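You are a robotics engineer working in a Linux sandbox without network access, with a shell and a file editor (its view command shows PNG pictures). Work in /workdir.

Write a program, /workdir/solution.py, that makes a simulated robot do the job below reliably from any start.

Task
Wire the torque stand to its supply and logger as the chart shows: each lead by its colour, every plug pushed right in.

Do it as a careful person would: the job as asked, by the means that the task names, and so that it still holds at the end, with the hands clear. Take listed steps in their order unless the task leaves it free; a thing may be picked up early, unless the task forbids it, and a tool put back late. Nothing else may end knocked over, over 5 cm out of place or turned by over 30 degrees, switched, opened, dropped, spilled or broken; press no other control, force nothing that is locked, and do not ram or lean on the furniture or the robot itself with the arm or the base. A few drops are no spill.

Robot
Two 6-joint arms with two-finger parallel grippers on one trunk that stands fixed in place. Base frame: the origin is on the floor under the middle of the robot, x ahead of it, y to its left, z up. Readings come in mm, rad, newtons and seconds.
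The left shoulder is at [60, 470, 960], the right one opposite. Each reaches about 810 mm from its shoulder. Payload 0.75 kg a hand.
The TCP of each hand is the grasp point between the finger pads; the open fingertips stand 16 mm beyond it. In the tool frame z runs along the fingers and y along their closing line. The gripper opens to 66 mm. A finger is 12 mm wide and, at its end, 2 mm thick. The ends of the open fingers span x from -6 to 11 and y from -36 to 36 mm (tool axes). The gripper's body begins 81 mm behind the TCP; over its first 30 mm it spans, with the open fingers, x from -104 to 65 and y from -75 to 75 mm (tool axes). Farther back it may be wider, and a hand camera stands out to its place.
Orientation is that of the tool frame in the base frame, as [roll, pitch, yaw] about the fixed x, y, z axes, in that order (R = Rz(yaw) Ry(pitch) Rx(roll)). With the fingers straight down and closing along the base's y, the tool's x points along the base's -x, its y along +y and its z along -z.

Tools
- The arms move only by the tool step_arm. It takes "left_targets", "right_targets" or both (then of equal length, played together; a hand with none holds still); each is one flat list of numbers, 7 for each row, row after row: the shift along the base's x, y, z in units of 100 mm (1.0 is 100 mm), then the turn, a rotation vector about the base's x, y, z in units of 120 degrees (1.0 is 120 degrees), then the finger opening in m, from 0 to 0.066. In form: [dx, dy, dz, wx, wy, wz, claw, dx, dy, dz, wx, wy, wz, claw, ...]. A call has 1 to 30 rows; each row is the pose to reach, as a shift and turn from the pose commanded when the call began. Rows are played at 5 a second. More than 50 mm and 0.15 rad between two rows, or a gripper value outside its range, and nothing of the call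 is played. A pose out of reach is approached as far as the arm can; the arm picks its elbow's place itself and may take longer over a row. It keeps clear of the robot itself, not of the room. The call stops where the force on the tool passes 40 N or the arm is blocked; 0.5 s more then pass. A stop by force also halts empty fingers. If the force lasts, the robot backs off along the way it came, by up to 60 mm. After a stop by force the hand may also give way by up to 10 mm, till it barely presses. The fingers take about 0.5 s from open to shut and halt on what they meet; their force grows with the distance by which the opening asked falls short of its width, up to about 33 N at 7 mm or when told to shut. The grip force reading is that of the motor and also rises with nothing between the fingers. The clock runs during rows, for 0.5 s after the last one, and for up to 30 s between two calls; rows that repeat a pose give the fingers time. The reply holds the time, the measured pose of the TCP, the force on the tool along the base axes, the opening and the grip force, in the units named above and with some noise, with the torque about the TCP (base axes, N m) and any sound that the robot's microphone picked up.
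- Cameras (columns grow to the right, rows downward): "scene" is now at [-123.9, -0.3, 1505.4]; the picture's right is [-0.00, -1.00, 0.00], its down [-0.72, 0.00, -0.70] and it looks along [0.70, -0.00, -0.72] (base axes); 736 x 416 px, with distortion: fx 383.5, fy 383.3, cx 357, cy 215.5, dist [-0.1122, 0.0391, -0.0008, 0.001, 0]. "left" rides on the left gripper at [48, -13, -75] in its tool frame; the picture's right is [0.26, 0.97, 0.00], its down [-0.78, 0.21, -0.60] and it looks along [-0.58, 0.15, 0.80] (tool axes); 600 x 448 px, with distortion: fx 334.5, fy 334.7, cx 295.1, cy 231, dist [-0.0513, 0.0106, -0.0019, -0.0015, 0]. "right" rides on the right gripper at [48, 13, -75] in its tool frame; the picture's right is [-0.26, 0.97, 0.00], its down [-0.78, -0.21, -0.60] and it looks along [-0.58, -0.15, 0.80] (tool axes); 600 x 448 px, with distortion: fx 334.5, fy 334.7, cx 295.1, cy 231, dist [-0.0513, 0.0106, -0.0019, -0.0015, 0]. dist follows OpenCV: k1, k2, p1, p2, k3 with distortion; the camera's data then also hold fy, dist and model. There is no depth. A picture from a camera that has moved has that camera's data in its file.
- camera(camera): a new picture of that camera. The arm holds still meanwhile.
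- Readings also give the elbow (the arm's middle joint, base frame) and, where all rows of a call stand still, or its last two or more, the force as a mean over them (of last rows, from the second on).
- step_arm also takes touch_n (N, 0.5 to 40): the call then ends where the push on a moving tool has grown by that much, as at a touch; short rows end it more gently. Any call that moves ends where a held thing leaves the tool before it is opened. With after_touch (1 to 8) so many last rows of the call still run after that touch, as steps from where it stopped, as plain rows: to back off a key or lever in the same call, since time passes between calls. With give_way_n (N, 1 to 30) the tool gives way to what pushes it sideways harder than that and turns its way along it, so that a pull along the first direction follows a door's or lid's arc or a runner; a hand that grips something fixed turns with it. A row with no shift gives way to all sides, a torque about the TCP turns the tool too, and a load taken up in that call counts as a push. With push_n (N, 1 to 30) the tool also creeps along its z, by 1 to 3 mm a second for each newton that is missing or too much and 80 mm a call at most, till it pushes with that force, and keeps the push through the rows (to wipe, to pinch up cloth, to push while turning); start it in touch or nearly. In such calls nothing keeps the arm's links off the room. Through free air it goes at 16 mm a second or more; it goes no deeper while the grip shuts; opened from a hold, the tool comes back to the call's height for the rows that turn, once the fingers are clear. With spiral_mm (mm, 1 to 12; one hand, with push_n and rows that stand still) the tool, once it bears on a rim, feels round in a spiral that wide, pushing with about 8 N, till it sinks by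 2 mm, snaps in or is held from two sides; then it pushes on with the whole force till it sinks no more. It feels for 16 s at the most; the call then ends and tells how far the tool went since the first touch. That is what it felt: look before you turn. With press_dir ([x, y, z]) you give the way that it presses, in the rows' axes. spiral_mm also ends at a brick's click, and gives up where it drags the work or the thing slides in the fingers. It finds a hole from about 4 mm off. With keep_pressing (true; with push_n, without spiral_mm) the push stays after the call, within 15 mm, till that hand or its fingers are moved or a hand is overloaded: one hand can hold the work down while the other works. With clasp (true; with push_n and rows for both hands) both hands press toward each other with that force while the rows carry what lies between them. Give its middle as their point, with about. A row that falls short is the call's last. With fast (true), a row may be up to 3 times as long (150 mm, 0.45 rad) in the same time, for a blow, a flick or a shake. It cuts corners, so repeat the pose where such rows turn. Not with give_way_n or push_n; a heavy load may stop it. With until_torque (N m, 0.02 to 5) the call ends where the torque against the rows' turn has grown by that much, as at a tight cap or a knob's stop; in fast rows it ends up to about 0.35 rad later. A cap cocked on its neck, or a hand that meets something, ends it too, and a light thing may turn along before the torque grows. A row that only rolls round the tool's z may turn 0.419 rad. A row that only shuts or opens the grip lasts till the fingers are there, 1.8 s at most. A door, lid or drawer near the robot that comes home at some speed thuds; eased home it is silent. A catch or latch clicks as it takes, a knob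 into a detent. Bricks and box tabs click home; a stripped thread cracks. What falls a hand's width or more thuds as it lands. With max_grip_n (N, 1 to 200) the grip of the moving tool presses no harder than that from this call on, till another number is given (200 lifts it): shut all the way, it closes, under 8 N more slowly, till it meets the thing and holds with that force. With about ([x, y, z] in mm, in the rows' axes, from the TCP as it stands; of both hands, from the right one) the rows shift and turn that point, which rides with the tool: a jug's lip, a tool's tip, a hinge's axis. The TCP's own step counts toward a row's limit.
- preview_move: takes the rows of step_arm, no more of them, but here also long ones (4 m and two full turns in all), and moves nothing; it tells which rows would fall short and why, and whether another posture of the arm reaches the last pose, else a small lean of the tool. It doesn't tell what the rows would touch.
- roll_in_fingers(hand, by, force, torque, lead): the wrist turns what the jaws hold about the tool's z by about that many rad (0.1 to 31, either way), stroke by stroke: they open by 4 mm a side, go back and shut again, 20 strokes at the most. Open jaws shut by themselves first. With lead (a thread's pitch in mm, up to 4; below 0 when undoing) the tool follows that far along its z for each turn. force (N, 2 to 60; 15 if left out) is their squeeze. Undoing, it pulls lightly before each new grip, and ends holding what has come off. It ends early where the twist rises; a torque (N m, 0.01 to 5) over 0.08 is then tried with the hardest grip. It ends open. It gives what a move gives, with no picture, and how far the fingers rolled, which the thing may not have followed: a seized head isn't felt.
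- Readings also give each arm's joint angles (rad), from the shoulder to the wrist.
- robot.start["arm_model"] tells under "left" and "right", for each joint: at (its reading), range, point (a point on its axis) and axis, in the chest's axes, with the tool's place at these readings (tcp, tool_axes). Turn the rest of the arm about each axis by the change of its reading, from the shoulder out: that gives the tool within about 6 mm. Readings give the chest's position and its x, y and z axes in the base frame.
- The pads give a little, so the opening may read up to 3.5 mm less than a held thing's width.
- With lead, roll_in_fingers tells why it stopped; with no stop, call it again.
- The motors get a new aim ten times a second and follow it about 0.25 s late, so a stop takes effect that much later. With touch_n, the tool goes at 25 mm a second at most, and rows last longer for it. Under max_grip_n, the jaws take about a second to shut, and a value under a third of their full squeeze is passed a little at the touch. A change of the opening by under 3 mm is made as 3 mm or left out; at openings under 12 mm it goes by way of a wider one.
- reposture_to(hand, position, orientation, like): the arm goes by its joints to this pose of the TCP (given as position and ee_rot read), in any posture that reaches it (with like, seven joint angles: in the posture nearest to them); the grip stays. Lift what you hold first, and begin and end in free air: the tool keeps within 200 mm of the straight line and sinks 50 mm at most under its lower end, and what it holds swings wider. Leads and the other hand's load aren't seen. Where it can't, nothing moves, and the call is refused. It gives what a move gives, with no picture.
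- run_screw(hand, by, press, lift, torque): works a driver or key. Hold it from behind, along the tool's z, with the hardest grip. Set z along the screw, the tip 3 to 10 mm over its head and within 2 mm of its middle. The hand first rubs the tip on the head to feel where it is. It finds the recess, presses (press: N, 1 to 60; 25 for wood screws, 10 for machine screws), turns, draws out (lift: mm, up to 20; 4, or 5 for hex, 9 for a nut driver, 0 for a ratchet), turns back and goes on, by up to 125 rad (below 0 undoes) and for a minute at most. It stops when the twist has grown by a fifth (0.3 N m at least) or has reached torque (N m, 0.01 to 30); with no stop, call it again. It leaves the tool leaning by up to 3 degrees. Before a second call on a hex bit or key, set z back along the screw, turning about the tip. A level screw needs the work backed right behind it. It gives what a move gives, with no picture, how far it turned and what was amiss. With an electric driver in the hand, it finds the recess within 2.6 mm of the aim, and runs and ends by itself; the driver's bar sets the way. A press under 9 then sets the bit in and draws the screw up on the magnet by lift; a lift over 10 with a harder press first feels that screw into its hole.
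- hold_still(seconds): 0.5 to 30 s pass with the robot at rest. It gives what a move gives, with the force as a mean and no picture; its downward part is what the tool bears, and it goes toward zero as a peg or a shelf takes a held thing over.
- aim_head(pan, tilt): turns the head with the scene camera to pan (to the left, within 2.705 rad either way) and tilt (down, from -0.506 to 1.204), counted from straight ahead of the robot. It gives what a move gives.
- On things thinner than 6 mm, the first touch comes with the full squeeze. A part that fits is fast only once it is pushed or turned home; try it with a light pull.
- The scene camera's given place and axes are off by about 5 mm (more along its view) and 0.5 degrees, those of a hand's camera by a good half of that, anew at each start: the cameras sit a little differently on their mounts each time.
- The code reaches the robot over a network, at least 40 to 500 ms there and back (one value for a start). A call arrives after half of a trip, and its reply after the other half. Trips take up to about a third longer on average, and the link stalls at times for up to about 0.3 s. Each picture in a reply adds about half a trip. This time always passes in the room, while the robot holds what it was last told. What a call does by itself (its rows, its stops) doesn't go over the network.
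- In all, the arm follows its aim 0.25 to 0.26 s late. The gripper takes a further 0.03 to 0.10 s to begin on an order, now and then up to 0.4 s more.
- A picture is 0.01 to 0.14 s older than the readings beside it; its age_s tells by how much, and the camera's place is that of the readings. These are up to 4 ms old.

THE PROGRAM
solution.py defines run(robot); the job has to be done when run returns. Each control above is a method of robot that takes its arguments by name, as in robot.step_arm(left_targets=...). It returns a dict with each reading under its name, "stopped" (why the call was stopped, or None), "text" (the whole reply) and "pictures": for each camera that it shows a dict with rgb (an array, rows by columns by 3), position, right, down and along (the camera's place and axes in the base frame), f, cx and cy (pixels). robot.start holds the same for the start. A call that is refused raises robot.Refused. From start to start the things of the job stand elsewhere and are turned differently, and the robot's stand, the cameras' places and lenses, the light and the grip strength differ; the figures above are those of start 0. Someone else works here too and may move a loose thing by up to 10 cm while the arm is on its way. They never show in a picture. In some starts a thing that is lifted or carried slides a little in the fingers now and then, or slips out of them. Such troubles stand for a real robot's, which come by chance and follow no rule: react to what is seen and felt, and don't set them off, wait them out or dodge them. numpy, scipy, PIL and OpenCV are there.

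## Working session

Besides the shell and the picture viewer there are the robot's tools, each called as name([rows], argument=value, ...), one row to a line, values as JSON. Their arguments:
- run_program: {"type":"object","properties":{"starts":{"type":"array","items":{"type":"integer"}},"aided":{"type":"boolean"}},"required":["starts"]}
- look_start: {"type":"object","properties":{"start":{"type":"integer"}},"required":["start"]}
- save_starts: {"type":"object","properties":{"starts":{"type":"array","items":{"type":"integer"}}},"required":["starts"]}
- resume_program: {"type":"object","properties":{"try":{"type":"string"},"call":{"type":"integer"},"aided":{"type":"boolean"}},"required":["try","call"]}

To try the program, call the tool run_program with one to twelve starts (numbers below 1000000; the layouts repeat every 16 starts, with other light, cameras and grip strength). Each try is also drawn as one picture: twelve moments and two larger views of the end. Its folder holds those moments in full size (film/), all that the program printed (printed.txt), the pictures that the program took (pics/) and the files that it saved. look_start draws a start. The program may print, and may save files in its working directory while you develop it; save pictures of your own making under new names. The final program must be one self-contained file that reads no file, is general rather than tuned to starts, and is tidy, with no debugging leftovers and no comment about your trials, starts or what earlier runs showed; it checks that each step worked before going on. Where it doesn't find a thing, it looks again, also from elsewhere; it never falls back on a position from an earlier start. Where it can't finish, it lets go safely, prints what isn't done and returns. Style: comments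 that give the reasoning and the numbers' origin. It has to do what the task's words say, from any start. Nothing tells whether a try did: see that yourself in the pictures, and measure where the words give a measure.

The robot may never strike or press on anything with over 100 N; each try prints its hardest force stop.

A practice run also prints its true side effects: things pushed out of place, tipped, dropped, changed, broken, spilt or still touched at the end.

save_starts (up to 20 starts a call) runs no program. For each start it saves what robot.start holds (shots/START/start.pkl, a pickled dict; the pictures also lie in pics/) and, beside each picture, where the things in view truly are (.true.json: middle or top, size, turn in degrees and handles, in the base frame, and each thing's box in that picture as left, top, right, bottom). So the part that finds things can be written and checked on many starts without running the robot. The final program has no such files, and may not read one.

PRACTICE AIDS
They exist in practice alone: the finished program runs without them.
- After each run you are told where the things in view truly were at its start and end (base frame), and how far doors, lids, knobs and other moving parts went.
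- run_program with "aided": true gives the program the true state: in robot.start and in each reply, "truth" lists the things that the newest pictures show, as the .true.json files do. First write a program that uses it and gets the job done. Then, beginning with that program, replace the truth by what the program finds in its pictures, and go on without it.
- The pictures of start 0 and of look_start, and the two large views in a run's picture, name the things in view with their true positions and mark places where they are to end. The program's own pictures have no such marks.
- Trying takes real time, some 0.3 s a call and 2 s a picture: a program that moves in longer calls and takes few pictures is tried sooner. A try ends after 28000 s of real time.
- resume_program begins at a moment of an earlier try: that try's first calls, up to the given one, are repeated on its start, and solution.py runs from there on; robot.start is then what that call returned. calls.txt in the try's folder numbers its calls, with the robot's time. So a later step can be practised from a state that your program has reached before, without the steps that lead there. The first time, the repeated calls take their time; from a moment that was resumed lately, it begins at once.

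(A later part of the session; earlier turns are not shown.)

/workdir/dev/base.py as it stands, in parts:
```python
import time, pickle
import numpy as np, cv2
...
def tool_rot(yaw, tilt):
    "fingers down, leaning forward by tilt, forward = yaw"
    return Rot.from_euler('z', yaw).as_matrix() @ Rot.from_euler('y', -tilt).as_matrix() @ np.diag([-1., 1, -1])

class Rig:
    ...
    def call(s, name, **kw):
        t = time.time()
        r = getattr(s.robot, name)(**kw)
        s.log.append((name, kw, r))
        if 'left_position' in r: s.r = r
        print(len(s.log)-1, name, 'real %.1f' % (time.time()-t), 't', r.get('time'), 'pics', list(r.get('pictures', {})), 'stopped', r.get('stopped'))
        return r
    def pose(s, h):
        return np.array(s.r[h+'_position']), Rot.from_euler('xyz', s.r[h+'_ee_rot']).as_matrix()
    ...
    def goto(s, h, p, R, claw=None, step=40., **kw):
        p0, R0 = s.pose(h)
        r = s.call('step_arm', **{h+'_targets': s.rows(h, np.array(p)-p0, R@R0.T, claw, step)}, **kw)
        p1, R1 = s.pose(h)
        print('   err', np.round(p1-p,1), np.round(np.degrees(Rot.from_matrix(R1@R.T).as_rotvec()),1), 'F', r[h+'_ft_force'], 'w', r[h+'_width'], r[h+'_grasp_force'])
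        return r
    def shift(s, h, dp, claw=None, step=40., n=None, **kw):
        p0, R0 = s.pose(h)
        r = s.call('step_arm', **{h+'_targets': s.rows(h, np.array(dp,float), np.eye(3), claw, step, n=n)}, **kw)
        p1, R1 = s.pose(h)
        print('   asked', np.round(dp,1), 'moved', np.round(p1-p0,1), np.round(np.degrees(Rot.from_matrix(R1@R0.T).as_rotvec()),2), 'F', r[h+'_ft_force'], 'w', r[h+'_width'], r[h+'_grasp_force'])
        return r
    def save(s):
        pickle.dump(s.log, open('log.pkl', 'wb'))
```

run_program(starts=[0,1,2,3,4,5,6,7], aided=true)

```text
start 0: the program ran to its end; ended at 6 s after 4 calls; force stops 0; side effects: none; picture: runs/004_start0/film.png
truly, at the start (base frame, mm): red lead middle [357.0, 430.0, 743.0]; red plug middle [374.0, 298.0, 746.0], turned 16.0 degrees; red plug middle [411.0, 309.0, 746.0], turned 16.0 degrees; blue lead middle [491.0, 354.0, 743.0]; blue plug middle [439.0, 232.0, 746.0], turned -26.0 degrees; blue plug middle [473.0, 216.0, 746.0], turned -26.0 degrees; black lead middle [395.0, -9.0, 742.0]; black plug middle [432.0, 109.0, 746.0], turned 32.0 degrees; black plug middle [465.0, 128.0, 746.0], turned 32.0 degrees; yellow lead middle [447.0, -124.0, 743.0]; yellow plug middle [421.0, 3.0, 746.0], turned 3.0 degrees; yellow plug middle [459.0, 5.0, 746.0], turned 3.0 degrees; white lead middle [416.0, -304.0, 743.0]; white plug middle [365.0, -180.0, 746.0], turned 14.0 degrees; white plug middle [402.0, -171.0, 746.0], turned 14.0 degrees
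truly, at the end (base frame, mm): red lead middle [357.0, 430.0, 743.0]; red plug middle [374.0, 298.0, 746.0], turned 16.0 degrees; red plug middle [411.0, 309.0, 746.0], turned 16.0 degrees; blue lead middle [491.0, 354.0, 743.0]; blue plug middle [439.0, 232.0, 746.0], turned -26.0 degrees; blue plug middle [473.0, 216.0, 746.0], turned -26.0 degrees; black lead middle [395.0, -9.0, 742.0]; black plug middle [432.0, 109.0, 746.0], turned 32.0 degrees; black plug middle [465.0, 128.0, 746.0], turned 32.0 degrees; yellow lead middle [447.0, -124.0, 743.0]; yellow plug middle [421.0, 3.0, 746.0], turned 3.0 degrees; yellow plug middle [459.0, 5.0, 746.0], turned 3.0 degrees; white lead middle [416.0, -304.0, 743.0]; white plug middle [365.0, -180.0, 746.0], turned 14.0 degrees; white plug middle [402.0, -171.0, 746.0], turned 14.0 degrees
1 step_arm real 1.2 t 2.2 pics [] stopped None
   err [-1.   0.7  6.2] [-0.6  0.5 -0.1] F [3.2, -0.3, 1.8] w 66.0 0.0
2 step_arm real 1.4 t 4.8 pics [] stopped None
   err [ 4.4 -0.7  5.7] [1.  0.3 0.2] F [4.2, -0.2, 1.5] w 66.0 0.2
3 aim_head real 0.6 t 6.0 pics [] stopped None
4 camera real 1.0 t None pics ['scene'] stopped None

start 1: the program ran to its end; ended at 7 s after 4 calls; force stops 0; side effects: none; picture: runs/004_start1/film.png
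truly, at the start (base frame, mm): red lead middle [401.0, 355.0, 744.0]; red plug middle [323.0, 248.0, 747.0], turned -30.0 degrees; red plug middle [361.0, 228.0, 747.0], turned -30.0 degrees; blue lead middle [391.0, 300.0, 743.0]; blue plug middle [414.0, 163.0, 746.0], turned 18.0 degrees; blue plug middle [451.0, 178.0, 746.0], turned 13.0 degrees; black lead middle [365.0, -84.0, 742.0]; black plug middle [315.0, 67.0, 746.0], turned 27.0 degrees; black plug middle [349.0, 84.0, 746.0], turned 27.0 degrees; yellow lead middle [425.0, -278.0, 744.0]; yellow plug middle [408.0, -150.0, 746.0], turned 2.0 degrees; yellow plug middle [446.0, -150.0, 746.0], turned -1.0 degrees; white lead middle [400.0, -384.0, 744.0]; white plug middle [320.0, -278.0, 746.0], turned 32.0 degrees; white plug middle [353.0, -258.0, 746.0], turned 28.0 degrees
truly, at the end (base frame, mm): red lead middle [401.0, 355.0, 744.0]; red plug middle [323.0, 248.0, 747.0], turned -30.0 degrees; red plug middle [361.0, 228.0, 747.0], turned -30.0 degrees; blue lead middle [391.0, 300.0, 743.0]; blue plug middle [414.0, 163.0, 746.0], turned 18.0 degrees; blue plug middle [451.0, 178.0, 746.0], turned 13.0 degrees; black lead middle [365.0, -84.0, 742.0]; black plug middle [315.0, 67.0, 746.0], turned 27.0 degrees; black plug middle [349.0, 84.0, 746.0], turned 27.0 degrees; yellow lead middle [425.0, -278.0, 744.0]; yellow plug middle [408.0, -150.0, 746.0], turned 2.0 degrees; yellow plug middle [446.0, -150.0, 746.0], turned -1.0 degrees; white lead middle [400.0, -384.0, 744.0]; white plug middle [320.0, -278.0, 746.0], turned 32.0 degrees; white plug middle [353.0, -258.0, 746.0], turned 28.0 degrees
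1 step_arm real 1.5 t 2.5 pics [] stopped None
   err [1.3 0.1 4.5] [-0.5  0.2 -0.3] F [3.9, 0.5, 1.2] w 66.0 0.0
2 step_arm real 1.4 t 4.9 pics [] stopped None
   err [-0.7  0.7  4. ] [0.3 0.2 0.2] F [3.6, -0.4, 2.3] w 66.0 0.0
3 aim_head real 0.7 t 6.2 pics [] stopped None
4 camera real 1.1 t None pics ['scene'] stopped None

start 2: the program ran to its end; ended at 7 s after 4 calls; force stops 0; side effects: none; picture: runs/004_start2/film.png
truly, at the start (base frame, mm): red lead middle [326.0, 432.0, 742.0]; red plug middle [354.0, 302.0, 746.0], turned 21.0 degrees; red plug middle [390.0, 316.0, 746.0], turned 21.0 degrees; blue lead middle [502.0, 446.0, 743.0]; blue plug middle [456.0, 318.0, 746.0], turned -17.0 degrees; blue plug middle [493.0, 307.0, 746.0], turned -17.0 degrees; black lead middle [433.0, 69.0, 742.0]; black plug middle [441.0, 220.0, 746.0], turned 16.0 degrees; black plug middle [478.0, 230.0, 746.0], turned 16.0 degrees; yellow lead middle [481.0, -124.0, 743.0]; yellow plug middle [435.0, -4.0, 746.0], turned 15.0 degrees; yellow plug middle [471.0, 6.0, 746.0], turned 15.0 degrees; white lead middle [349.0, -260.0, 743.0]; white plug middle [365.0, -127.0, 746.0], turned -15.0 degrees; white plug middle [402.0, -137.0, 746.0], turned -15.0 degrees
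truly, at the end (base frame, mm): red lead middle [326.0, 432.0, 742.0]; red plug middle [354.0, 302.0, 746.0], turned 21.0 degrees; red plug middle [390.0, 316.0, 746.0], turned 21.0 degrees; blue lead middle [502.0, 446.0, 743.0]; blue plug middle [456.0, 318.0, 746.0], turned -17.0 degrees; blue plug middle [493.0, 307.0, 746.0], turned -17.0 degrees; black lead middle [433.0, 69.0, 742.0]; black plug middle [441.0, 220.0, 746.0], turned 16.0 degrees; black plug middle [478.0, 230.0, 746.0], turned 16.0 degrees; yellow lead middle [481.0, -124.0, 743.0]; yellow plug middle [435.0, -4.0, 746.0], turned 15.0 degrees; yellow plug middle [471.0, 6.0, 746.0], turned 15.0 degrees; white lead middle [349.0, -260.0, 743.0]; white plug middle [365.0, -127.0, 746.0], turned -15.0 degrees; white plug middle [402.0, -137.0, 746.0], turned -15.0 degrees
1 step_arm real 1.3 t 2.3 pics [] stopped None
   err [0.7 0.1 5.4] [-0.7  0.2 -0.2] F [2.2, 0.7, 3.2] w 66.1 0.0
2 step_arm real 1.7 t 5.4 pics [] stopped None
   err [1.7 2.4 8.4] [0.9 0.4 0. ] F [2.4, 0.1, 2.1] w 66.1 0.0
3 aim_head real 1.0 t 6.8 pics [] stopped None
4 camera real 0.9 t None pics ['scene'] stopped None

start 3: the program ran to its end; ended at 8 s after 4 calls; force stops 0; side effects: none; picture: runs/004_start3/film.png
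truly, at the start (base frame, mm): red lead middle [294.0, 325.0, 743.0]; red plug middle [299.0, 193.0, 746.0], turned 10.0 degrees; red plug middle [336.0, 199.0, 746.0], turned 10.0 degrees; blue lead middle [399.0, 145.0, 743.0]; blue plug middle [383.0, 8.0, 746.0], turned 1.0 degrees; blue plug middle [421.0, 9.0, 746.0], turned 1.0 degrees; black lead middle [368.0, -94.0, 742.0]; black plug middle [295.0, 57.0, 746.0], turned 19.0 degrees; black plug middle [330.0, 69.0, 746.0], turned 19.0 degrees; yellow lead middle [451.0, -307.0, 743.0]; yellow plug middle [407.0, -194.0, 747.0], turned 30.0 degrees; yellow plug middle [448.0, -176.0, 746.0], turned 28.0 degrees; white lead middle [252.0, -433.0, 730.0]; white plug middle [301.0, -309.0, 747.0], turned -33.0 degrees; white plug middle [333.0, -330.0, 746.0], turned -34.0 degrees
truly, at the end (base frame, mm): red lead middle [294.0, 325.0, 743.0]; red plug middle [299.0, 193.0, 746.0], turned 10.0 degrees; red plug middle [336.0, 199.0, 746.0], turned 10.0 degrees; blue lead middle [399.0, 145.0, 743.0]; blue plug middle [383.0, 8.0, 746.0], turned 1.0 degrees; blue plug middle [421.0, 9.0, 746.0], turned 1.0 degrees; black lead middle [368.0, -94.0, 742.0]; black plug middle [295.0, 57.0, 746.0], turned 19.0 degrees; black plug middle [330.0, 69.0, 746.0], turned 19.0 degrees; yellow lead middle [451.0, -307.0, 743.0]; yellow plug middle [407.0, -194.0, 747.0], turned 30.0 degrees; yellow plug middle [448.0, -176.0, 746.0], turned 28.0 degrees; white lead middle [252.0, -433.0, 730.0]; white plug middle [301.0, -309.0, 747.0], turned -33.0 degrees; white plug middle [333.0, -330.0, 746.0], turned -34.0 degrees
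1 step_arm real 1.6 t 2.7 pics [] stopped None
   err [ 0.9 -3.9  6.2] [-0.7 -0.1 -0.2] F [3.4, 0.7, 1.8] w 66.0 0.1
2 step_arm real 1.5 t 5.4 pics [] stopped None
   err [5.2 0.3 5.9] [ 0.5 -0.2  0.2] F [3.8, 0.1, 2.4] w 66.0 0.1
3 aim_head real 1.1 t 7.0 pics [] stopped None
4 camera real 0.8 t None pics ['scene'] stopped None

start 4: the program ran to its end; ended at 7 s after 4 calls; force stops 0; side effects: none; picture: runs/004_start4/film.png
truly, at the start (base frame, mm): red lead middle [331.0, 461.0, 743.0]; red plug middle [319.0, 329.0, 746.0], turned 3.0 degrees; red plug middle [356.0, 331.0, 746.0], turned 3.0 degrees; blue lead middle [429.0, 393.0, 743.0]; blue plug middle [405.0, 258.0, 746.0], turned -2.0 degrees; blue plug middle [443.0, 256.0, 746.0], turned -2.0 degrees; black lead middle [362.0, 72.0, 742.0]; black plug middle [310.0, 231.0, 746.0], turned 12.0 degrees; black plug middle [348.0, 239.0, 746.0], turned 12.0 degrees; yellow lead middle [442.0, -258.0, 743.0]; yellow plug middle [388.0, -148.0, 746.0], turned 31.0 degrees; yellow plug middle [420.0, -128.0, 746.0], turned 31.0 degrees; white lead middle [340.0, -354.0, 743.0]; white plug middle [322.0, -221.0, 746.0], turned 0.0 degrees; white plug middle [360.0, -221.0, 746.0], turned 0.0 degrees
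truly, at the end (base frame, mm): red lead middle [331.0, 461.0, 743.0]; red plug middle [319.0, 329.0, 746.0], turned 3.0 degrees; red plug middle [356.0, 331.0, 746.0], turned 3.0 degrees; blue lead middle [429.0, 393.0, 743.0]; blue plug middle [405.0, 258.0, 746.0], turned -2.0 degrees; blue plug middle [443.0, 256.0, 746.0], turned -2.0 degrees; black lead middle [362.0, 72.0, 742.0]; black plug middle [310.0, 231.0, 746.0], turned 12.0 degrees; black plug middle [348.0, 239.0, 746.0], turned 12.0 degrees; yellow lead middle [442.0, -258.0, 743.0]; yellow plug middle [388.0, -148.0, 746.0], turned 31.0 degrees; yellow plug middle [420.0, -128.0, 746.0], turned 31.0 degrees; white lead middle [340.0, -354.0, 743.0]; white plug middle [322.0, -221.0, 746.0], turned 0.0 degrees; white plug middle [360.0, -221.0, 746.0], turned 0.0 degrees
1 step_arm real 1.4 t 2.4 pics [] stopped None
   err [ 4.2 -0.7  4.1] [-0.7 -0.2 -0.2] F [4.2, 0.8, 1.8] w 65.9 0.1
2 step_arm real 1.6 t 5.3 pics [] stopped None
   err [4.2 2.4 7.4] [1.2 0.3 0.1] F [3.2, 0.3, 1.7] w 65.9 0.0
3 aim_head real 1.0 t 6.5 pics [] stopped None
4 camera real 0.8 t None pics ['scene'] stopped None

start 5: the program ran to its end; ended at 7 s after 4 calls; force stops 0; side effects: none; picture: runs/004_start5/film.png
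truly, at the start (base frame, mm): red lead middle [377.0, 332.0, 743.0]; red plug middle [372.0, 200.0, 746.0], turned 6.0 degrees; red plug middle [409.0, 204.0, 746.0], turned 6.0 degrees; blue lead middle [478.0, 113.0, 743.0]; blue plug middle [429.0, -16.0, 746.0], turned -13.0 degrees; blue plug middle [466.0, -24.0, 746.0], turned -13.0 degrees; black lead middle [344.0, -197.0, 742.0]; black plug middle [336.0, -30.0, 746.0], turned -4.0 degrees; black plug middle [374.0, -33.0, 746.0], turned -4.0 degrees; yellow lead middle [472.0, -281.0, 744.0]; yellow plug middle [461.0, -154.0, 746.0], turned -3.0 degrees; yellow plug middle [499.0, -156.0, 746.0], turned -3.0 degrees; white lead middle [476.0, -389.0, 743.0]; white plug middle [454.0, -257.0, 746.0], turned 1.0 degrees; white plug middle [492.0, -256.0, 746.0], turned 1.0 degrees
truly, at the end (base frame, mm): red lead middle [377.0, 332.0, 743.0]; red plug middle [372.0, 200.0, 746.0], turned 6.0 degrees; red plug middle [409.0, 204.0, 746.0], turned 6.0 degrees; blue lead middle [478.0, 113.0, 743.0]; blue plug middle [429.0, -16.0, 746.0], turned -13.0 degrees; blue plug middle [466.0, -24.0, 746.0], turned -13.0 degrees; black lead middle [344.0, -197.0, 742.0]; black plug middle [336.0, -30.0, 746.0], turned -4.0 degrees; black plug middle [374.0, -33.0, 746.0], turned -4.0 degrees; yellow lead middle [472.0, -281.0, 744.0]; yellow plug middle [461.0, -154.0, 746.0], turned -3.0 degrees; yellow plug middle [499.0, -156.0, 746.0], turned -3.0 degrees; white lead middle [476.0, -389.0, 743.0]; white plug middle [454.0, -257.0, 746.0], turned 1.0 degrees; white plug middle [492.0, -256.0, 746.0], turned 1.0 degrees
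1 step_arm real 1.6 t 2.9 pics [] stopped None
   err [ 3.4 -0.1  6.4] [-1.   0.3 -0.2] F [4.3, 0.0, 2.0] w 66.0 0.2
2 step_arm real 1.2 t 5.2 pics [] stopped None
   err [2.1 0.5 4.3] [0.9 0.1 0.2] F [3.6, -0.6, 1.8] w 66.0 0.1
3 aim_head real 0.9 t 6.6 pics [] stopped None
4 camera real 0.7 t None pics ['scene'] stopped None

start 6: the program ran to its end; ended at 7 s after 4 calls; force stops 0; side effects: none; picture: runs/004_start6/film.png
truly, at the start (base frame, mm): red lead middle [454.0, 379.0, 744.0]; red plug middle [379.0, 269.0, 746.0], turned -26.0 degrees; red plug middle [414.0, 252.0, 747.0], turned -26.0 degrees; blue lead middle [443.0, 276.0, 744.0]; blue plug middle [438.0, 138.0, 746.0], turned 35.0 degrees; blue plug middle [469.0, 159.0, 746.0], turned 35.0 degrees; black lead middle [388.0, -20.0, 742.0]; black plug middle [344.0, 141.0, 746.0], turned 8.0 degrees; black plug middle [382.0, 147.0, 746.0], turned 8.0 degrees; yellow lead middle [447.0, -233.0, 743.0]; yellow plug middle [433.0, -103.0, 746.0], turned -6.0 degrees; yellow plug middle [471.0, -107.0, 746.0], turned -6.0 degrees; white lead middle [411.0, -367.0, 743.0]; white plug middle [373.0, -238.0, 746.0], turned 8.0 degrees; white plug middle [411.0, -232.0, 746.0], turned 8.0 degrees
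truly, at the end (base frame, mm): red lead middle [454.0, 379.0, 744.0]; red plug middle [379.0, 269.0, 746.0], turned -26.0 degrees; red plug middle [414.0, 252.0, 747.0], turned -26.0 degrees; blue lead middle [443.0, 276.0, 744.0]; blue plug middle [438.0, 138.0, 746.0], turned 35.0 degrees; blue plug middle [469.0, 159.0, 746.0], turned 35.0 degrees; black lead middle [388.0, -20.0, 742.0]; black plug middle [344.0, 141.0, 746.0], turned 8.0 degrees; black plug middle [382.0, 147.0, 746.0], turned 8.0 degrees; yellow lead middle [447.0, -233.0, 743.0]; yellow plug middle [433.0, -103.0, 746.0], turned -6.0 degrees; yellow plug middle [471.0, -107.0, 746.0], turned -6.0 degrees; white lead middle [411.0, -367.0, 743.0]; white plug middle [373.0, -238.0, 746.0], turned 8.0 degrees; white plug middle [411.0, -232.0, 746.0], turned 8.0 degrees
1 step_arm real 1.5 t 2.6 pics [] stopped None
   err [ 4.7 -0.2  4.9] [-1.   0.  -0.1] F [3.9, -0.1, 2.0] w 66.1 0.0
2 step_arm real 1.4 t 5.2 pics [] stopped None
   err [5.1 1.5 3.8] [0.7 0.5 0.2] F [3.3, 0.6, -0.1] w 66.1 0.1
3 aim_head real 0.8 t 6.4 pics [] stopped None
4 camera real 0.7 t None pics ['scene'] stopped None

start 7: the program ran to its end; ended at 6 s after 4 calls; force stops 0; side effects: none; picture: runs/004_start7/film.png
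truly, at the start (base frame, mm): red lead middle [255.0, 450.0, 743.0]; red plug middle [272.0, 319.0, 746.0], turned 16.0 degrees; red plug middle [309.0, 329.0, 746.0], turned 16.0 degrees; blue lead middle [384.0, 332.0, 743.0]; blue plug middle [342.0, 202.0, 746.0], turned -10.0 degrees; blue plug middle [379.0, 195.0, 746.0], turned -10.0 degrees; black lead middle [286.0, 12.0, 742.0]; black plug middle [264.0, 173.0, 746.0], turned 11.0 degrees; black plug middle [302.0, 181.0, 746.0], turned 11.0 degrees; yellow lead middle [394.0, -141.0, 743.0]; yellow plug middle [342.0, -33.0, 746.0], turned 35.0 degrees; yellow plug middle [373.0, -11.0, 746.0], turned 35.0 degrees; white lead middle [316.0, -330.0, 743.0]; white plug middle [276.0, -202.0, 746.0], turned 9.0 degrees; white plug middle [314.0, -196.0, 746.0], turned 9.0 degrees
truly, at the end (base frame, mm): red lead middle [255.0, 450.0, 743.0]; red plug middle [272.0, 319.0, 746.0], turned 16.0 degrees; red plug middle [309.0, 329.0, 746.0], turned 16.0 degrees; blue lead middle [384.0, 332.0, 743.0]; blue plug middle [342.0, 202.0, 746.0], turned -10.0 degrees; blue plug middle [379.0, 195.0, 746.0], turned -10.0 degrees; black lead middle [286.0, 12.0, 742.0]; black plug middle [264.0, 173.0, 746.0], turned 11.0 degrees; black plug middle [302.0, 181.0, 746.0], turned 11.0 degrees; yellow lead middle [394.0, -141.0, 743.0]; yellow plug middle [342.0, -33.0, 746.0], turned 35.0 degrees; yellow plug middle [373.0, -11.0, 746.0], turned 35.0 degrees; white lead middle [316.0, -330.0, 743.0]; white plug middle [276.0, -202.0, 746.0], turned 9.0 degrees; white plug middle [314.0, -196.0, 746.0], turned 9.0 degrees
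1 step_arm real 1.4 t 2.4 pics [] stopped None
   err [ 4.6 -0.1  4.3] [-0.6  0.2 -0.3] F [4.3, 0.4, 0.2] w 65.9 0.1
2 step_arm real 1.5 t 5.1 pics [] stopped None
   err [4.5 1.  6.1] [ 0.9  0.5 -0. ] F [3.0, -0.4, 2.1] w 65.9 0.1
3 aim_head real 0.8 t 6.3 pics [] stopped None
4 camera real 0.7 t None pics ['scene'] stopped None
```

```bash
cd /workdir; sed -i 's/^import time, pickle/import time, pickle, builtins\n_out = []\ndef print(*a): _out.append(" ".join(str(x) for x in a))/; s/pickle.dump(s.log, open(.log.pkl., .wb.))/pickle.dump(s.log, open("log.pkl", "wb")); open("out.txt","w").write("\\n".join(_out)+"\\n")/' dev/base.py
cat > dev/e3.py <<'EOF'
def plugs(r):
    return [(t['name'], t['centre'], t['yaw'], t['tilt']) for t in r.get('truth', []) if 'plug' in t['name']]
def run(robot):
    g = Rig(robot)
    try:
        g.goto('right', [250, -480, 1080], tool_rot(0, 0))
        c = np.array([374, 298, 746.]); yaw = np.radians(-74); u = np.array([np.cos(yaw), np.sin(yaw), 0])
        R = tool_rot(yaw, 0.4)
        body = c + u*2
        g.goto('left', body + [0,0,150], R, claw=0.034)
        g.call('camera', camera='left')
        g.goto('left', body + [0,0,60], R)
        g.goto('left', body + [0,0,60], R)
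        g.call('camera', camera='left')
        g.goto('left', body + [0,0,25], R)
        g.goto('left', body + [0,0,25], R)
        g.call('camera', camera='left')
        g.shift('left', [0,0,-35], n=7, touch_n=4); print(g.r['text'])
        g.call('camera', camera='left')
        g.shift('left', [0,0,0], claw=0., n=2); print(g.r['text'])
        g.call('camera', camera='left')
        g.shift('left', [0,0,60])
        r = g.call('camera', camera='left'); print(plugs(r))
        g.goto('left', [470, 330, 790], tool_rot(0, 0.4))
        r = g.call('camera', camera='left'); print(plugs(r))
        r = g.call('camera', camera='scene'); print(plugs(r))
        g.goto('right', [440, 90, 800], tool_rot(1.3, 0.9))
        r = g.call('camera', camera='right'); print(plugs(r))
    finally:
        g.save()
EOF
cat dev/base.py dev/e3.py > solution.py
```

```text
(no output)
```

run_program(starts=[0], aided=true)

```text
start 0: the program ran to its end; ended at 22 s after 20 calls; force stops 0; side effects: ts red lead a is still touched; picture: runs/005_start0/film.png
truly, at the start (base frame, mm): red lead middle [357.0, 430.0, 743.0]; red plug middle [374.0, 298.0, 746.0], turned 16.0 degrees; red plug middle [411.0, 309.0, 746.0], turned 16.0 degrees; blue lead middle [491.0, 354.0, 743.0]; blue plug middle [439.0, 232.0, 746.0], turned -26.0 degrees; blue plug middle [473.0, 216.0, 746.0], turned -26.0 degrees; black lead middle [395.0, -9.0, 742.0]; black plug middle [432.0, 109.0, 746.0], turned 32.0 degrees; black plug middle [465.0, 128.0, 746.0], turned 32.0 degrees; yellow lead middle [447.0, -124.0, 743.0]; yellow plug middle [421.0, 3.0, 746.0], turned 3.0 degrees; yellow plug middle [459.0, 5.0, 746.0], turned 3.0 degrees; white lead middle [416.0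, -304.0, 743.0]; white plug middle [365.0, -180.0, 746.0], turned 14.0 degrees; white plug middle [402.0, -171.0, 746.0], turned 14.0 degrees
truly, at the end (base frame, mm): red lead middle [348.0, 386.0, 751.0]; red plug middle [471.0, 336.0, 786.0], turned 94.0 degrees; red plug middle [412.0, 308.0, 746.0], turned 13.0 degrees; blue lead middle [491.0, 354.0, 743.0]; blue plug middle [439.0, 232.0, 746.0], turned -26.0 degrees; blue plug middle [473.0, 216.0, 746.0], turned -26.0 degrees; black lead middle [395.0, -9.0, 742.0]; black plug middle [432.0, 109.0, 746.0], turned 32.0 degrees; black plug middle [465.0, 128.0, 746.0], turned 32.0 degrees; yellow lead middle [447.0, -124.0, 743.0]; yellow plug middle [421.0, 3.0, 746.0], turned 3.0 degrees; white lead middle [416.0, -304.0, 743.0]; white plug middle [365.0, -180.0, 746.0], turned 14.0 degrees; white plug middle [402.0, -171.0, 746.0], turned 14.0 degrees
```

```bash
cd /workdir; cat > dev/mont.py <<'EOF'
import sys, glob, cv2, numpy as np
# mont.py out cols scale files...
out, cols, sc = sys.argv[1], int(sys.argv[2]), float(sys.argv[3])
ims=[]
for f in sys.argv[4:]:
    im=cv2.imread(f)
    if f.endswith(('_left.png','_right.png')): im=im[::-1,::-1].copy()
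    im=cv2.resize(im,None,fx=sc,fy=sc,interpolation=cv2.INTER_AREA if sc<1 else cv2.INTER_CUBIC)
    cv2.putText(im,'/'.join(f.split('/')[1::2])[:-4],(3,12),0,0.4,(0,255,255),1)
    ims.append(im)
h=max(i.shape[0] for i in ims); w=max(i.shape[1] for i in ims)
rows=(len(ims)+cols-1)//cols
M=np.zeros((rows*h,cols*w,3),np.uint8)
for k,i in enumerate(ims): M[k//cols*h:k//cols*h+i.shape[0],k%cols*w:k%cols*w+i.shape[1]]=i
cv2.imwrite(out,M)
EOF
D=$(ls -d runs/* | tail -1); grep -v '^right_\|chest\|head\|elbow' $D/out.txt; ls $D/pics/*.png; python3 dev/mont.py tmp/a.png 3 0.9 $(ls $D/pics/*.png | tail -n +4)
```

```text
1 step_arm real 1.2 t 2.6 pics [] stopped None
   err [-0.6  1.3  6. ] [0.9 0.3 0.1] F [3.4, -0.6, 1.2] w 66.0 0.1
2 step_arm real 1.3 t 5.6 pics [] stopped None
   err [-3.2  0.2  8.4] [-0.6  0.5 -0.5] F [0.2, -0.4, 2.2] w 34.0 0.0
3 camera real 0.8 t None pics ['left'] stopped None
4 step_arm real 0.6 t 7.0 pics [] stopped None
   err [0.  2.3 1.9] [-0.2  0.1 -0.1] F [1.5, 0.2, 2.3] w 34.0 0.0
5 step_arm real 0.4 t 7.9 pics [] stopped None
   err [-0.3  1.2 -2.4] [-0.2  0.3  0.3] F [0.3, 1.5, 2.4] w 34.0 0.1
6 camera real 0.5 t None pics ['left'] stopped None
7 step_arm real 0.4 t 8.8 pics [] stopped None
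   err [ 1.8 -0.8  2.5] [ 0.2 -0.4  0.1] F [0.8, 0.9, 1.8] w 34.0 0.1
8 step_arm real 0.4 t 9.8 pics [] stopped None
   err [ 0.5 -2.1 -1.7] [-0.3 -0.2 -0.1] F [0.1, -0.2, 1.5] w 34.0 0.2
9 camera real 0.6 t None pics ['left'] stopped None
10 step_arm real 0.7 t 11.5 pics [] stopped stopped in row 5 (left hand): the force on the tool changed by as much as was asked; the commanded pose now lies on the row's line, as far along as the tool got
   asked [  0   0 -35] moved [ -2.    1.3 -12.1] [ 0.16  0.49 -0.36] F [1.0, -1.5, 4.9] w 34.1 0.4
time: 11.5
left_position: [373.1, 295.3, 757.2]
left_ee_rot: [-3.135, 0.4, 1.845]
left_ft_force: [1.0, -1.5, 4.9]
left_ft_torque: [-0.03, -0.2, -0.07]
left_width: 34.1
left_grasp_force: 0.4
left_joint angles: [0.328, 0.419, 0.0, 2.262, 0.981, 0.401, -1.876]
left joints allow a turn about the tool's z of: [1.222, -4.887]
stopped in row 5 (left hand): the force on the tool changed by as much as was asked; the commanded pose now lies on the row's line, as far along as the tool got
11 camera real 0.7 t None pics ['left'] stopped None
12 step_arm real 0.9 t 13.0 pics [] stopped None
   asked [0 0 0] moved [-0.5  0.7 -0.4] [0.16 0.27 0.31] F [1.0, -1.5, 1.1] w 11.8 32.7
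time: 13.0
left_position: [372.6, 296.0, 756.8]
left_ee_rot: [-3.131, 0.396, 1.852]
left_ft_force: [1.0, -1.5, 1.1]
left_mean force: [1.51, -1.01, 1.74]
left_ft_torque: [-0.05, 0.0, -0.04]
left_width: 11.8
left_grasp_force: 32.7
left_joint angles: [0.326, 0.419, 0.0, 2.262, 0.967, 0.401, -1.855]
left joints allow a turn about the tool's z of: [1.222, -4.887]
13 camera real 0.6 t None pics ['left'] stopped None
14 step_arm real 1.2 t 14.2 pics [] stopped None
   asked [ 0  0 60] moved [-4.2  1.4 49.8] [0.62 1.34 0.23] F [-0.5, 0.4, -3.5] w 11.8 32.8
15 camera real 0.7 t None pics ['left'] stopped None
[('red plug', [370.0, 300.0, 797.0], 20.0, 89), ('red plug', [411.0, 309.0, 746.0], 16.0, 90), ('blue plug', [439.0, 232.0, 746.0], -26.0, 90), ('blue plug', [473.0, 216.0, 746.0], -26.0, 90), ('black plug', [432.0, 109.0, 746.0], 32.0, 90), ('black plug', [465.0, 128.0, 746.0], 32.0, 90), ('yellow plug', [421.0, 3.0, 746.0], 3.0, 90), ('yellow plug', [459.0, 5.0, 746.0], 3.0, 90), ('white plug', [365.0, -180.0, 746.0], 14.0, 90), ('white plug', [402.0, -171.0, 746.0], 14.0, 90)]
16 step_arm real 4.4 t 17.2 pics [] stopped None
   err [ 1.9  0.1 10.2] [ 1.8 -0.7 -0.3] F [-3.3, 1.5, 1.3] w 11.8 32.7
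17 camera real 1.0 t None pics ['left'] stopped None
[('red plug', [471.0, 337.0, 787.0], 93.0, 89), ('red plug', [412.0, 308.0, 746.0], 13.0, 90), ('blue plug', [439.0, 232.0, 746.0], -26.0, 90), ('blue plug', [473.0, 216.0, 746.0], -26.0, 90), ('black plug', [432.0, 109.0, 746.0], 32.0, 90), ('black plug', [465.0, 128.0, 746.0], 32.0, 90), ('yellow plug', [421.0, 3.0, 746.0], 3.0, 90), ('yellow plug', [459.0, 5.0, 746.0], 3.0, 90), ('white plug', [365.0, -180.0, 746.0], 14.0, 90), ('white plug', [402.0, -171.0, 746.0], 14.0, 90)]
18 camera real 0.7 t None pics ['scene'] stopped None
[('red plug', [471.0, 337.0, 787.0], 93.0, 89), ('red plug', [412.0, 308.0, 746.0], 13.0, 90), ('blue plug', [439.0, 232.0, 746.0], -26.0, 90), ('blue plug', [473.0, 216.0, 746.0], -26.0, 90), ('black plug', [432.0, 109.0, 746.0], 32.0, 90), ('black plug', [465.0, 128.0, 746.0], 32.0, 90), ('yellow plug', [421.0, 3.0, 746.0], 3.0, 90), ('yellow plug', [459.0, 5.0, 746.0], 3.0, 90), ('white plug', [365.0, -180.0, 746.0], 14.0, 90), ('white plug', [402.0, -171.0, 746.0], 14.0, 90)]
19 step_arm real 3.3 t 21.5 pics [] stopped None
   err [ 0.2 -8.  -6.7] [-0.3  0.7 -0.3] F [-3.3, -4.3, 2.0] w 66.0 0.1
20 camera real 0.7 t None pics ['right'] stopped None
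[('red plug', [471.0, 336.0, 786.0], 94.0, 89), ('red plug', [412.0, 308.0, 746.0], 13.0, 90), ('blue plug', [439.0, 232.0, 746.0], -26.0, 90), ('blue plug', [473.0, 216.0, 746.0], -26.0, 90), ('black plug', [432.0, 109.0, 746.0], 32.0, 90), ('black plug', [465.0, 128.0, 746.0], 32.0, 90), ('yellow plug', [421.0, 3.0, 746.0], 3.0, 90), ('yellow plug', [459.0, 5.0, 746.0], 3.0, 90), ('white plug', [365.0, -180.0, 746.0], 14.0, 90), ('white plug', [402.0, -171.0, 746.0], 14.0, 90)]
runs/005_start0/pics/000_left.png
runs/005_start0/pics/000_right.png
runs/005_start0/pics/000_scene.png
runs/005_start0/pics/004_left.png
runs/005_start0/pics/007_left.png
runs/005_start0/pics/010_left.png
runs/005_start0/pics/013_left.png
runs/005_start0/pics/015_left.png
runs/005_start0/pics/017_left.png
runs/005_start0/pics/020_left.png
runs/005_start0/pics/021_scene.png
runs/005_start0/pics/023_right.png
```

View /workdir/tmp/a.png

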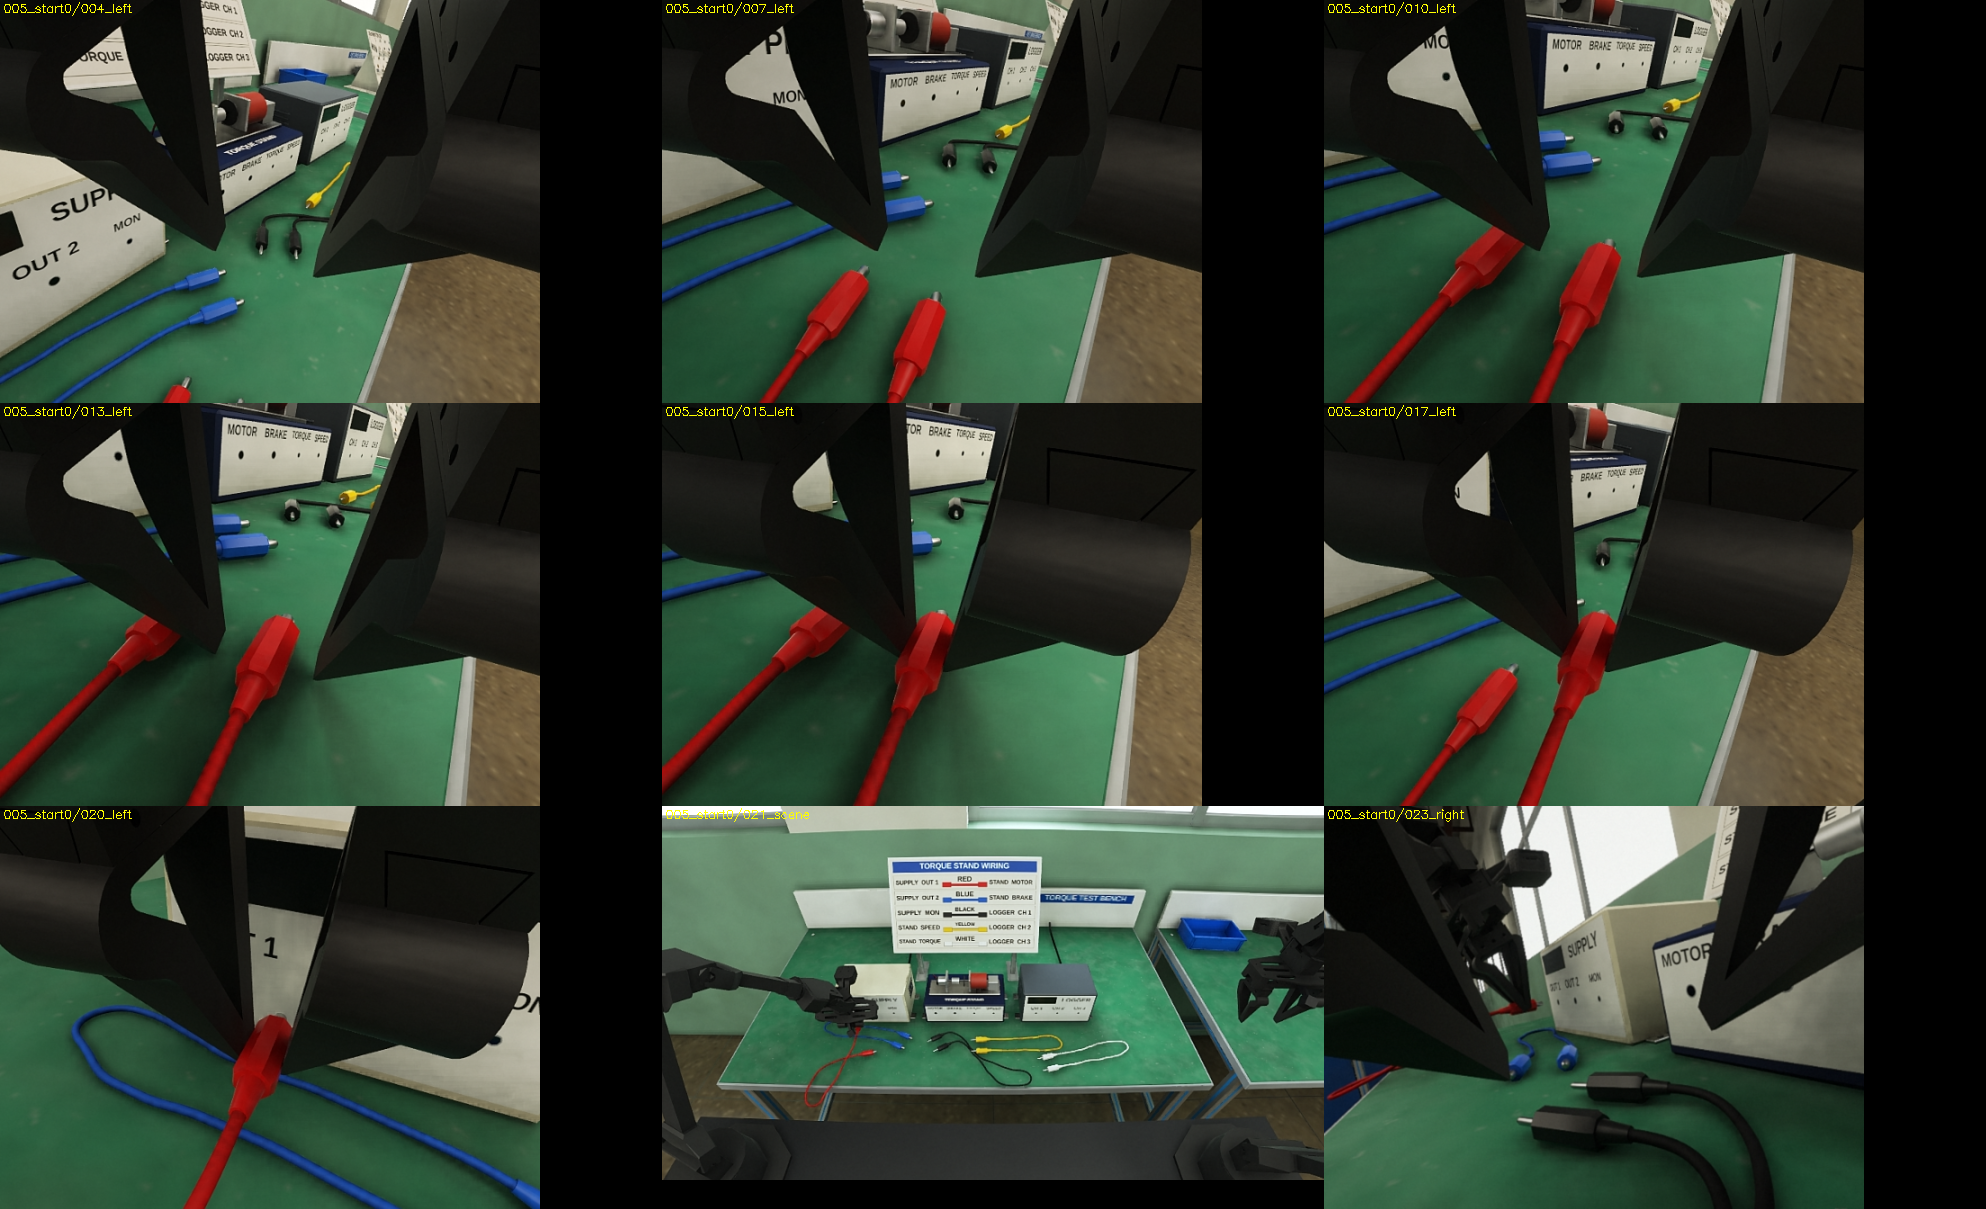

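```bash
cd /workdir; cat > dev/cam.py <<'EOF'
import numpy as np, cv2
class Cam:
    def __init__(s, pic):
        s.rgb = pic['rgb']; s.p = np.array(pic['position'], float)
        M = np.array([pic['right'], pic['down'], pic['along']], float).T
        U,_,V = np.linalg.svd(M); s.R = U@V
        s.K = np.array([[pic['f'],0,pic['cx']],[0,pic['fy'],pic['cy']],[0,0,1.]]); s.dist=np.array(pic['dist'],float)
    def project(s, P):
        P=np.asarray(P,float); q=(P-s.p)@s.R
        x=q[...,0]/q[...,2]; y=q[...,1]/q[...,2]; k1,k2,p1,p2,k3=s.dist; r2=x*x+y*y
        g=1+r2*(k1+r2*(k2+r2*k3))
        return np.stack([s.K[0,0]*(x*g+2*p1*x*y+p2*(r2+2*x*x))+s.K[0,2], s.K[1,1]*(y*g+p1*(r2+2*y*y)+2*p2*x*y)+s.K[1,2]],-1)
    def ray(s, uv):
        uv=np.asarray(uv,float); n=cv2.undistortPointsIter(uv.reshape(-1,1,2),s.K,s.dist,None,None,(3,30,1e-9)).reshape(uv.shape)
        d=np.concatenate([n,np.ones(n.shape[:-1]+(1,))],-1)@s.R.T
        return d/np.linalg.norm(d,axis=-1,keepdims=True)
    def onplane(s, uv, z):
        d=s.ray(uv); return s.p+d*((z-s.p[2])/d[...,2])[...,None]
EOF
cat > dev/t1.py <<'EOF'
import pickle, sys; sys.path.insert(0,'dev')
from cam import *
np.set_printoptions(precision=1,suppress=True)
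L=pickle.load(open('runs/003_start0/log.pkl','rb'))
c=Cam(L[3][2]['pictures']['scene'])
for n,uv in dict(sl=(403,479),sr=(551,479),tl=(587,480),tr=(760,480),ll=(799,479),lr=(947,479),e1=(124,614),e2=(1224,618),e3=(328,272),e4=(1046,272)).items():
    print(n,c.onplane((np.array(uv)+.5)/2-.5,740.))
X=533
for n,uv in dict(o1=(423,460),o2=(469,460),mon=(515,460),mo=(608,460),br=(651,460),to=(694,460),sp=(737,460),c1=(831,460),c2=(878,460),c3=(924,460),stl=(377,422),str=(538,422),ttl=(583,445),ltl=(804,422),ltr=(967,422)).items():
    d=c.ray((np.array(uv)+.5)/2-.5); print(n,c.p+d*(X-c.p[0])/d[0])
EOF
python3 dev/t1.py
```

```text
sl [534.1 413.9 740. ]
sr [534.5 213.  740. ]
tl [532.8 164.9 740. ]
tr [532.1 -62.7 740. ]
ll [ 533.6 -114.2  740. ]
lr [ 532.  -311.2  740. ]
e1 [319.7 702.4 740. ]
e2 [ 313.  -598.8  740. ]
e3 [1029.1  698.8  740. ]
e4 [1019.2 -601.2  740. ]
o1 [533.  375.  779.1]
o2 [533.  313.9 779.2]
mon [533.  253.5 779.2]
mo [533.  133.2 779. ]
br [533.   78.1 778.8]
to [533.   23.2 778.6]
sp [533.  -31.7 778.4]
c1 [ 533.  -152.2  777.7]
c2 [ 533.  -213.   777.2]
c3 [ 533.  -273.1  776.8]
stl [533.  414.4 849.1]
str [533.  212.1 848.2]
ttl [533.  161.9 807.1]
ltl [ 533.  -111.7  846.8]
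ltr [ 533.  -313.1  846. ]
```

```bash
cd /workdir; cat > dev/e4.py <<'EOF'
def plugs(r):
    return [(t['name'], t['centre'], t['yaw'], t['tilt']) for t in r.get('truth', []) if 'plug' in t['name']]
def held(g, h):
    r = g.call('camera', camera=h); p,_ = g.pose(h)
    t = min(plugs(r), key=lambda t: np.linalg.norm(np.array(t[1])-p)); print('   held', t, 'tcp', p, np.round(np.degrees(g.r[h+'_ee_rot']),1))
    return np.array(t[1])
def txt(r): print('\n'.join(l for l in r['text'].split('\n') if not l.startswith(('right_','chest','head','left_elbow','left joints'))))
def run(robot):
    g = Rig(robot)
    try:
        g.claw['left'] = 0.
        g.goto('left', [470, 370, 790], tool_rot(-0.06, 0.4))
        for X in (480, 490, 496, 502):
            c = held(g, 'left')
            g.shift('left', np.array([X, 374, 780]) - c)
        c = held(g, 'left')
        g.goto('right', [440, 120, 810], tool_rot(1.3, 0.9))
        g.call('camera', camera='right')
        r = g.shift('left', [0,0,0], n=3, push_n=25, spiral_mm=5, press_dir=[1,0,0]); txt(r)
        c = held(g, 'left')
        g.call('camera', camera='right')
        r = g.shift('left', [0,0,0], n=10, push_n=30, press_dir=[1,0,0]); txt(r)
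        c = held(g, 'left')
        g.call('camera', camera='right')
        r = g.shift('left', [0,0,0], n=2, claw=0.035); txt(r)
        c = held(g, 'left')
        g.shift('left', [-10,0,40])
        c = held(g, 'left')
        g.call('camera', camera='right')
    finally:
        g.save()
EOF
cat dev/base.py dev/e4.py > solution.py
```

```text
(no output)
```

resume_program(try="005_start0", call=18, aided=true)

```text
start 0: the program ran to its end; ended at 50 s after 23 calls; force stops 1, the hardest at 50 N; side effects: none; picture: runs/006_start0/film.png
truly, at the start (base frame, mm): red lead middle [357.0, 430.0, 743.0]; red plug middle [374.0, 298.0, 746.0], turned 16.0 degrees; red plug middle [411.0, 309.0, 746.0], turned 16.0 degrees; blue lead middle [491.0, 354.0, 743.0]; blue plug middle [439.0, 232.0, 746.0], turned -26.0 degrees; blue plug middle [473.0, 216.0, 746.0], turned -26.0 degrees; black lead middle [395.0, -9.0, 742.0]; black plug middle [432.0, 109.0, 746.0], turned 32.0 degrees; black plug middle [465.0, 128.0, 746.0], turned 32.0 degrees; yellow lead middle [447.0, -124.0, 743.0]; yellow plug middle [421.0, 3.0, 746.0], turned 3.0 degrees; yellow plug middle [459.0, 5.0, 746.0], turned 3.0 degrees; white lead middle [416.0, -304.0, 743.0]; white plug middle [365.0, -180.0, 746.0], turned 14.0 degrees; white plug middle [402.0, -171.0, 746.0], turned 14.0 degrees
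truly, at the end (base frame, mm): red lead middle [371.0, 417.0, 744.0]; red plug middle [498.0, 377.0, 750.0], turned 80.0 degrees; red plug middle [415.0, 306.0, 746.0], turned 6.0 degrees; blue lead middle [491.0, 354.0, 743.0]; blue plug middle [439.0, 232.0, 746.0], turned -26.0 degrees; blue plug middle [473.0, 216.0, 746.0], turned -26.0 degrees; black lead middle [395.0, -9.0, 742.0]; black plug middle [432.0, 109.0, 746.0], turned 32.0 degrees; black plug middle [465.0, 128.0, 746.0], turned 32.0 degrees; yellow lead middle [447.0, -124.0, 743.0]; yellow plug middle [421.0, 3.0, 746.0], turned 3.0 degrees; yellow plug middle [459.0, 5.0, 746.0], turned 3.0 degrees; white lead middle [416.0, -304.0, 743.0]; white plug middle [365.0, -180.0, 746.0], turned 14.0 degrees; white plug middle [402.0, -171.0, 746.0], turned 14.0 degrees
```

```bash
cd /workdir; D=$(ls -d runs/* | tail -1); grep -v ' camera real' $D/out.txt;  python3 dev/mont.py tmp/a.png 4 0.75 $(ls $D/pics/*.png | tail -n 12)
```

```text
1 step_arm real 1.8 t 18.6 pics [] stopped None
   err [ 3.4 -4.2 -0.5] [ 0.6 -0.1  0.4] F [1.4, -0.2, 0.0] w 11.8 33.1
   held ('red plug', [472.0, 372.0, 776.0], 91.0, 88) tcp [473.4 365.8 789.5] [179.4  23.  176.7]
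3 step_arm real 1.1 t 19.5 pics [] stopped None
   asked [8. 2. 4.] moved [4.5 2.4 2.8] [-0.24  0.36 -0.23] F [-3.7, 0.3, 0.3] w 11.8 33.1
   held ('red plug', [477.0, 374.0, 780.0], 90.0, 88) tcp [477.9 368.2 792.3] [179.7  22.7 176.6]
5 step_arm real 1.3 t 20.5 pics [] stopped None
   asked [13.  0.  0.] moved [13.9  1.3  1.5] [-0.29 -0.38  0.  ] F [-4.2, 0.9, 1.4] w 11.8 32.7
   held ('red plug', [491.0, 375.0, 781.0], 90.0, 90) tcp [491.8 369.5 793.8] [180.   23.1 176.7]
7 step_arm real 1.2 t 21.6 pics [] stopped None
   asked [ 5. -1. -1.] moved [ 5.3 -0.8 -1.5] [-0.05  0.12 -0.02] F [-5.0, 1.3, 1.1] w 11.8 32.8
   held ('red plug', [496.0, 374.0, 779.0], 90.0, 90) tcp [497.1 368.7 792.3] [180.   23.  176.7]
9 step_arm real 1.2 t 22.6 pics [] stopped None
   asked [6. 0. 1.] moved [ 4.   0.3 -0.1] [0.16 0.05 0.07] F [-6.0, 1.9, 1.0] w 11.8 32.8
   held ('red plug', [500.0, 374.0, 779.0], 90.0, 90) tcp [501.1 369.  792.2] [179.9  22.9 176.7]
11 step_arm real 3.7 t 27.0 pics [] stopped None
   err [-5.9 -4.8 -8.1] [-0.7  0.7 -0.3] F [-3.7, -5.3, 2.5] w 66.0 0.1
13 step_arm real 26.9 t 44.4 pics [] stopped None
   asked [0 0 0] moved [ 1.5  1.7 -3.7] [ 2.22  1.96 -0.95] F [-8.9, -5.3, -0.1] w 11.8 33.3
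time: 44.4
left_position: [502.6, 371.0, 788.3]
left_ee_rot: [3.102, 0.361, 3.053]
left_ft_force: [-8.9, -5.3, -0.1]
left_mean force: [-13.51, 1.9, -0.04]
left_ft_torque: [0.07, 0.3, -0.12]
left_width: 11.8
left_grasp_force: 33.3
left_joint angles: [0.265, 0.466, 0.0, 1.958, -0.276, 0.382, 0.421]
the left tool went since the first touch: [0.9, 1.3, -1.7]
   held ('red plug', [500.0, 377.0, 775.0], 90.0, 90) tcp [502.6 371.  788.3] [177.7  20.7 174.9]
16 step_arm real 4.3 t 47.4 pics [] stopped None
   asked [0 0 0] moved [ 7.   1.4 -7.6] [0.41 2.15 0.13] F [-32.9, -0.9, -0.2] w 11.9 33.0
time: 47.4
left_position: [509.6, 372.4, 780.7]
left_ee_rot: [3.098, 0.323, 3.054]
left_ft_force: [-32.9, -0.9, -0.2]
left_mean force: [-30.27, -1.59, 2.09]
left_ft_torque: [-0.02, 0.08, -0.11]
left_width: 11.9
left_grasp_force: 33.0
left_joint angles: [0.255, 0.51, 0.0, 1.901, -0.23, 0.431, 0.37]
   held ('red plug', [502.0, 377.0, 766.0], 89.0, 111) tcp [509.6 372.4 780.7] [177.5  18.5 175. ]
19 step_arm real 1.2 t 48.5 pics [] stopped stopped in row 1 (left hand): the force on the tool passed its limit at 50 N (the readings are from after the stop); the commanded pose is now the measured one
   asked [0 0 0] moved [6.6 1.5 3.4] [-0.45 -0.77  0.21] F [-0.8, 0.5, -0.3] w 27.4 0.9
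time: 48.5
left_position: [516.2, 373.9, 784.1]
left_ee_rot: [3.105, 0.337, 3.06]
left_ft_force: [-0.8, 0.5, -0.3]
left_mean force: [-28.01, -2.06, 0.04]
left_ft_torque: [0.06, -0.17, 0.01]
left_width: 27.4
left_grasp_force: 0.9
left_joint angles: [0.246, 0.51, 0.0, 1.887, -0.218, 0.429, 0.354]
stops so far: 1, the hardest at 50 N
stopped in row 1 (left hand): the force on the tool passed its limit at 50 N (the readings are from after the stop); the commanded pose is now the measured one
   held ('red plug', [498.0, 377.0, 750.0], 80.0, 92) tcp [516.2 373.9 784.1] [177.9  19.3 175.3]
21 step_arm real 0.7 t 49.9 pics [] stopped None
   asked [-10   0  40] moved [-9.4  0.  31.6] [0.33 0.66 0.26] F [3.9, -0.9, -1.9] w 35.0 0.1
   held ('red plug', [498.0, 377.0, 750.0], 80.0, 92) tcp [506.8 373.9 815.7] [177.6  18.6 175.5]
```

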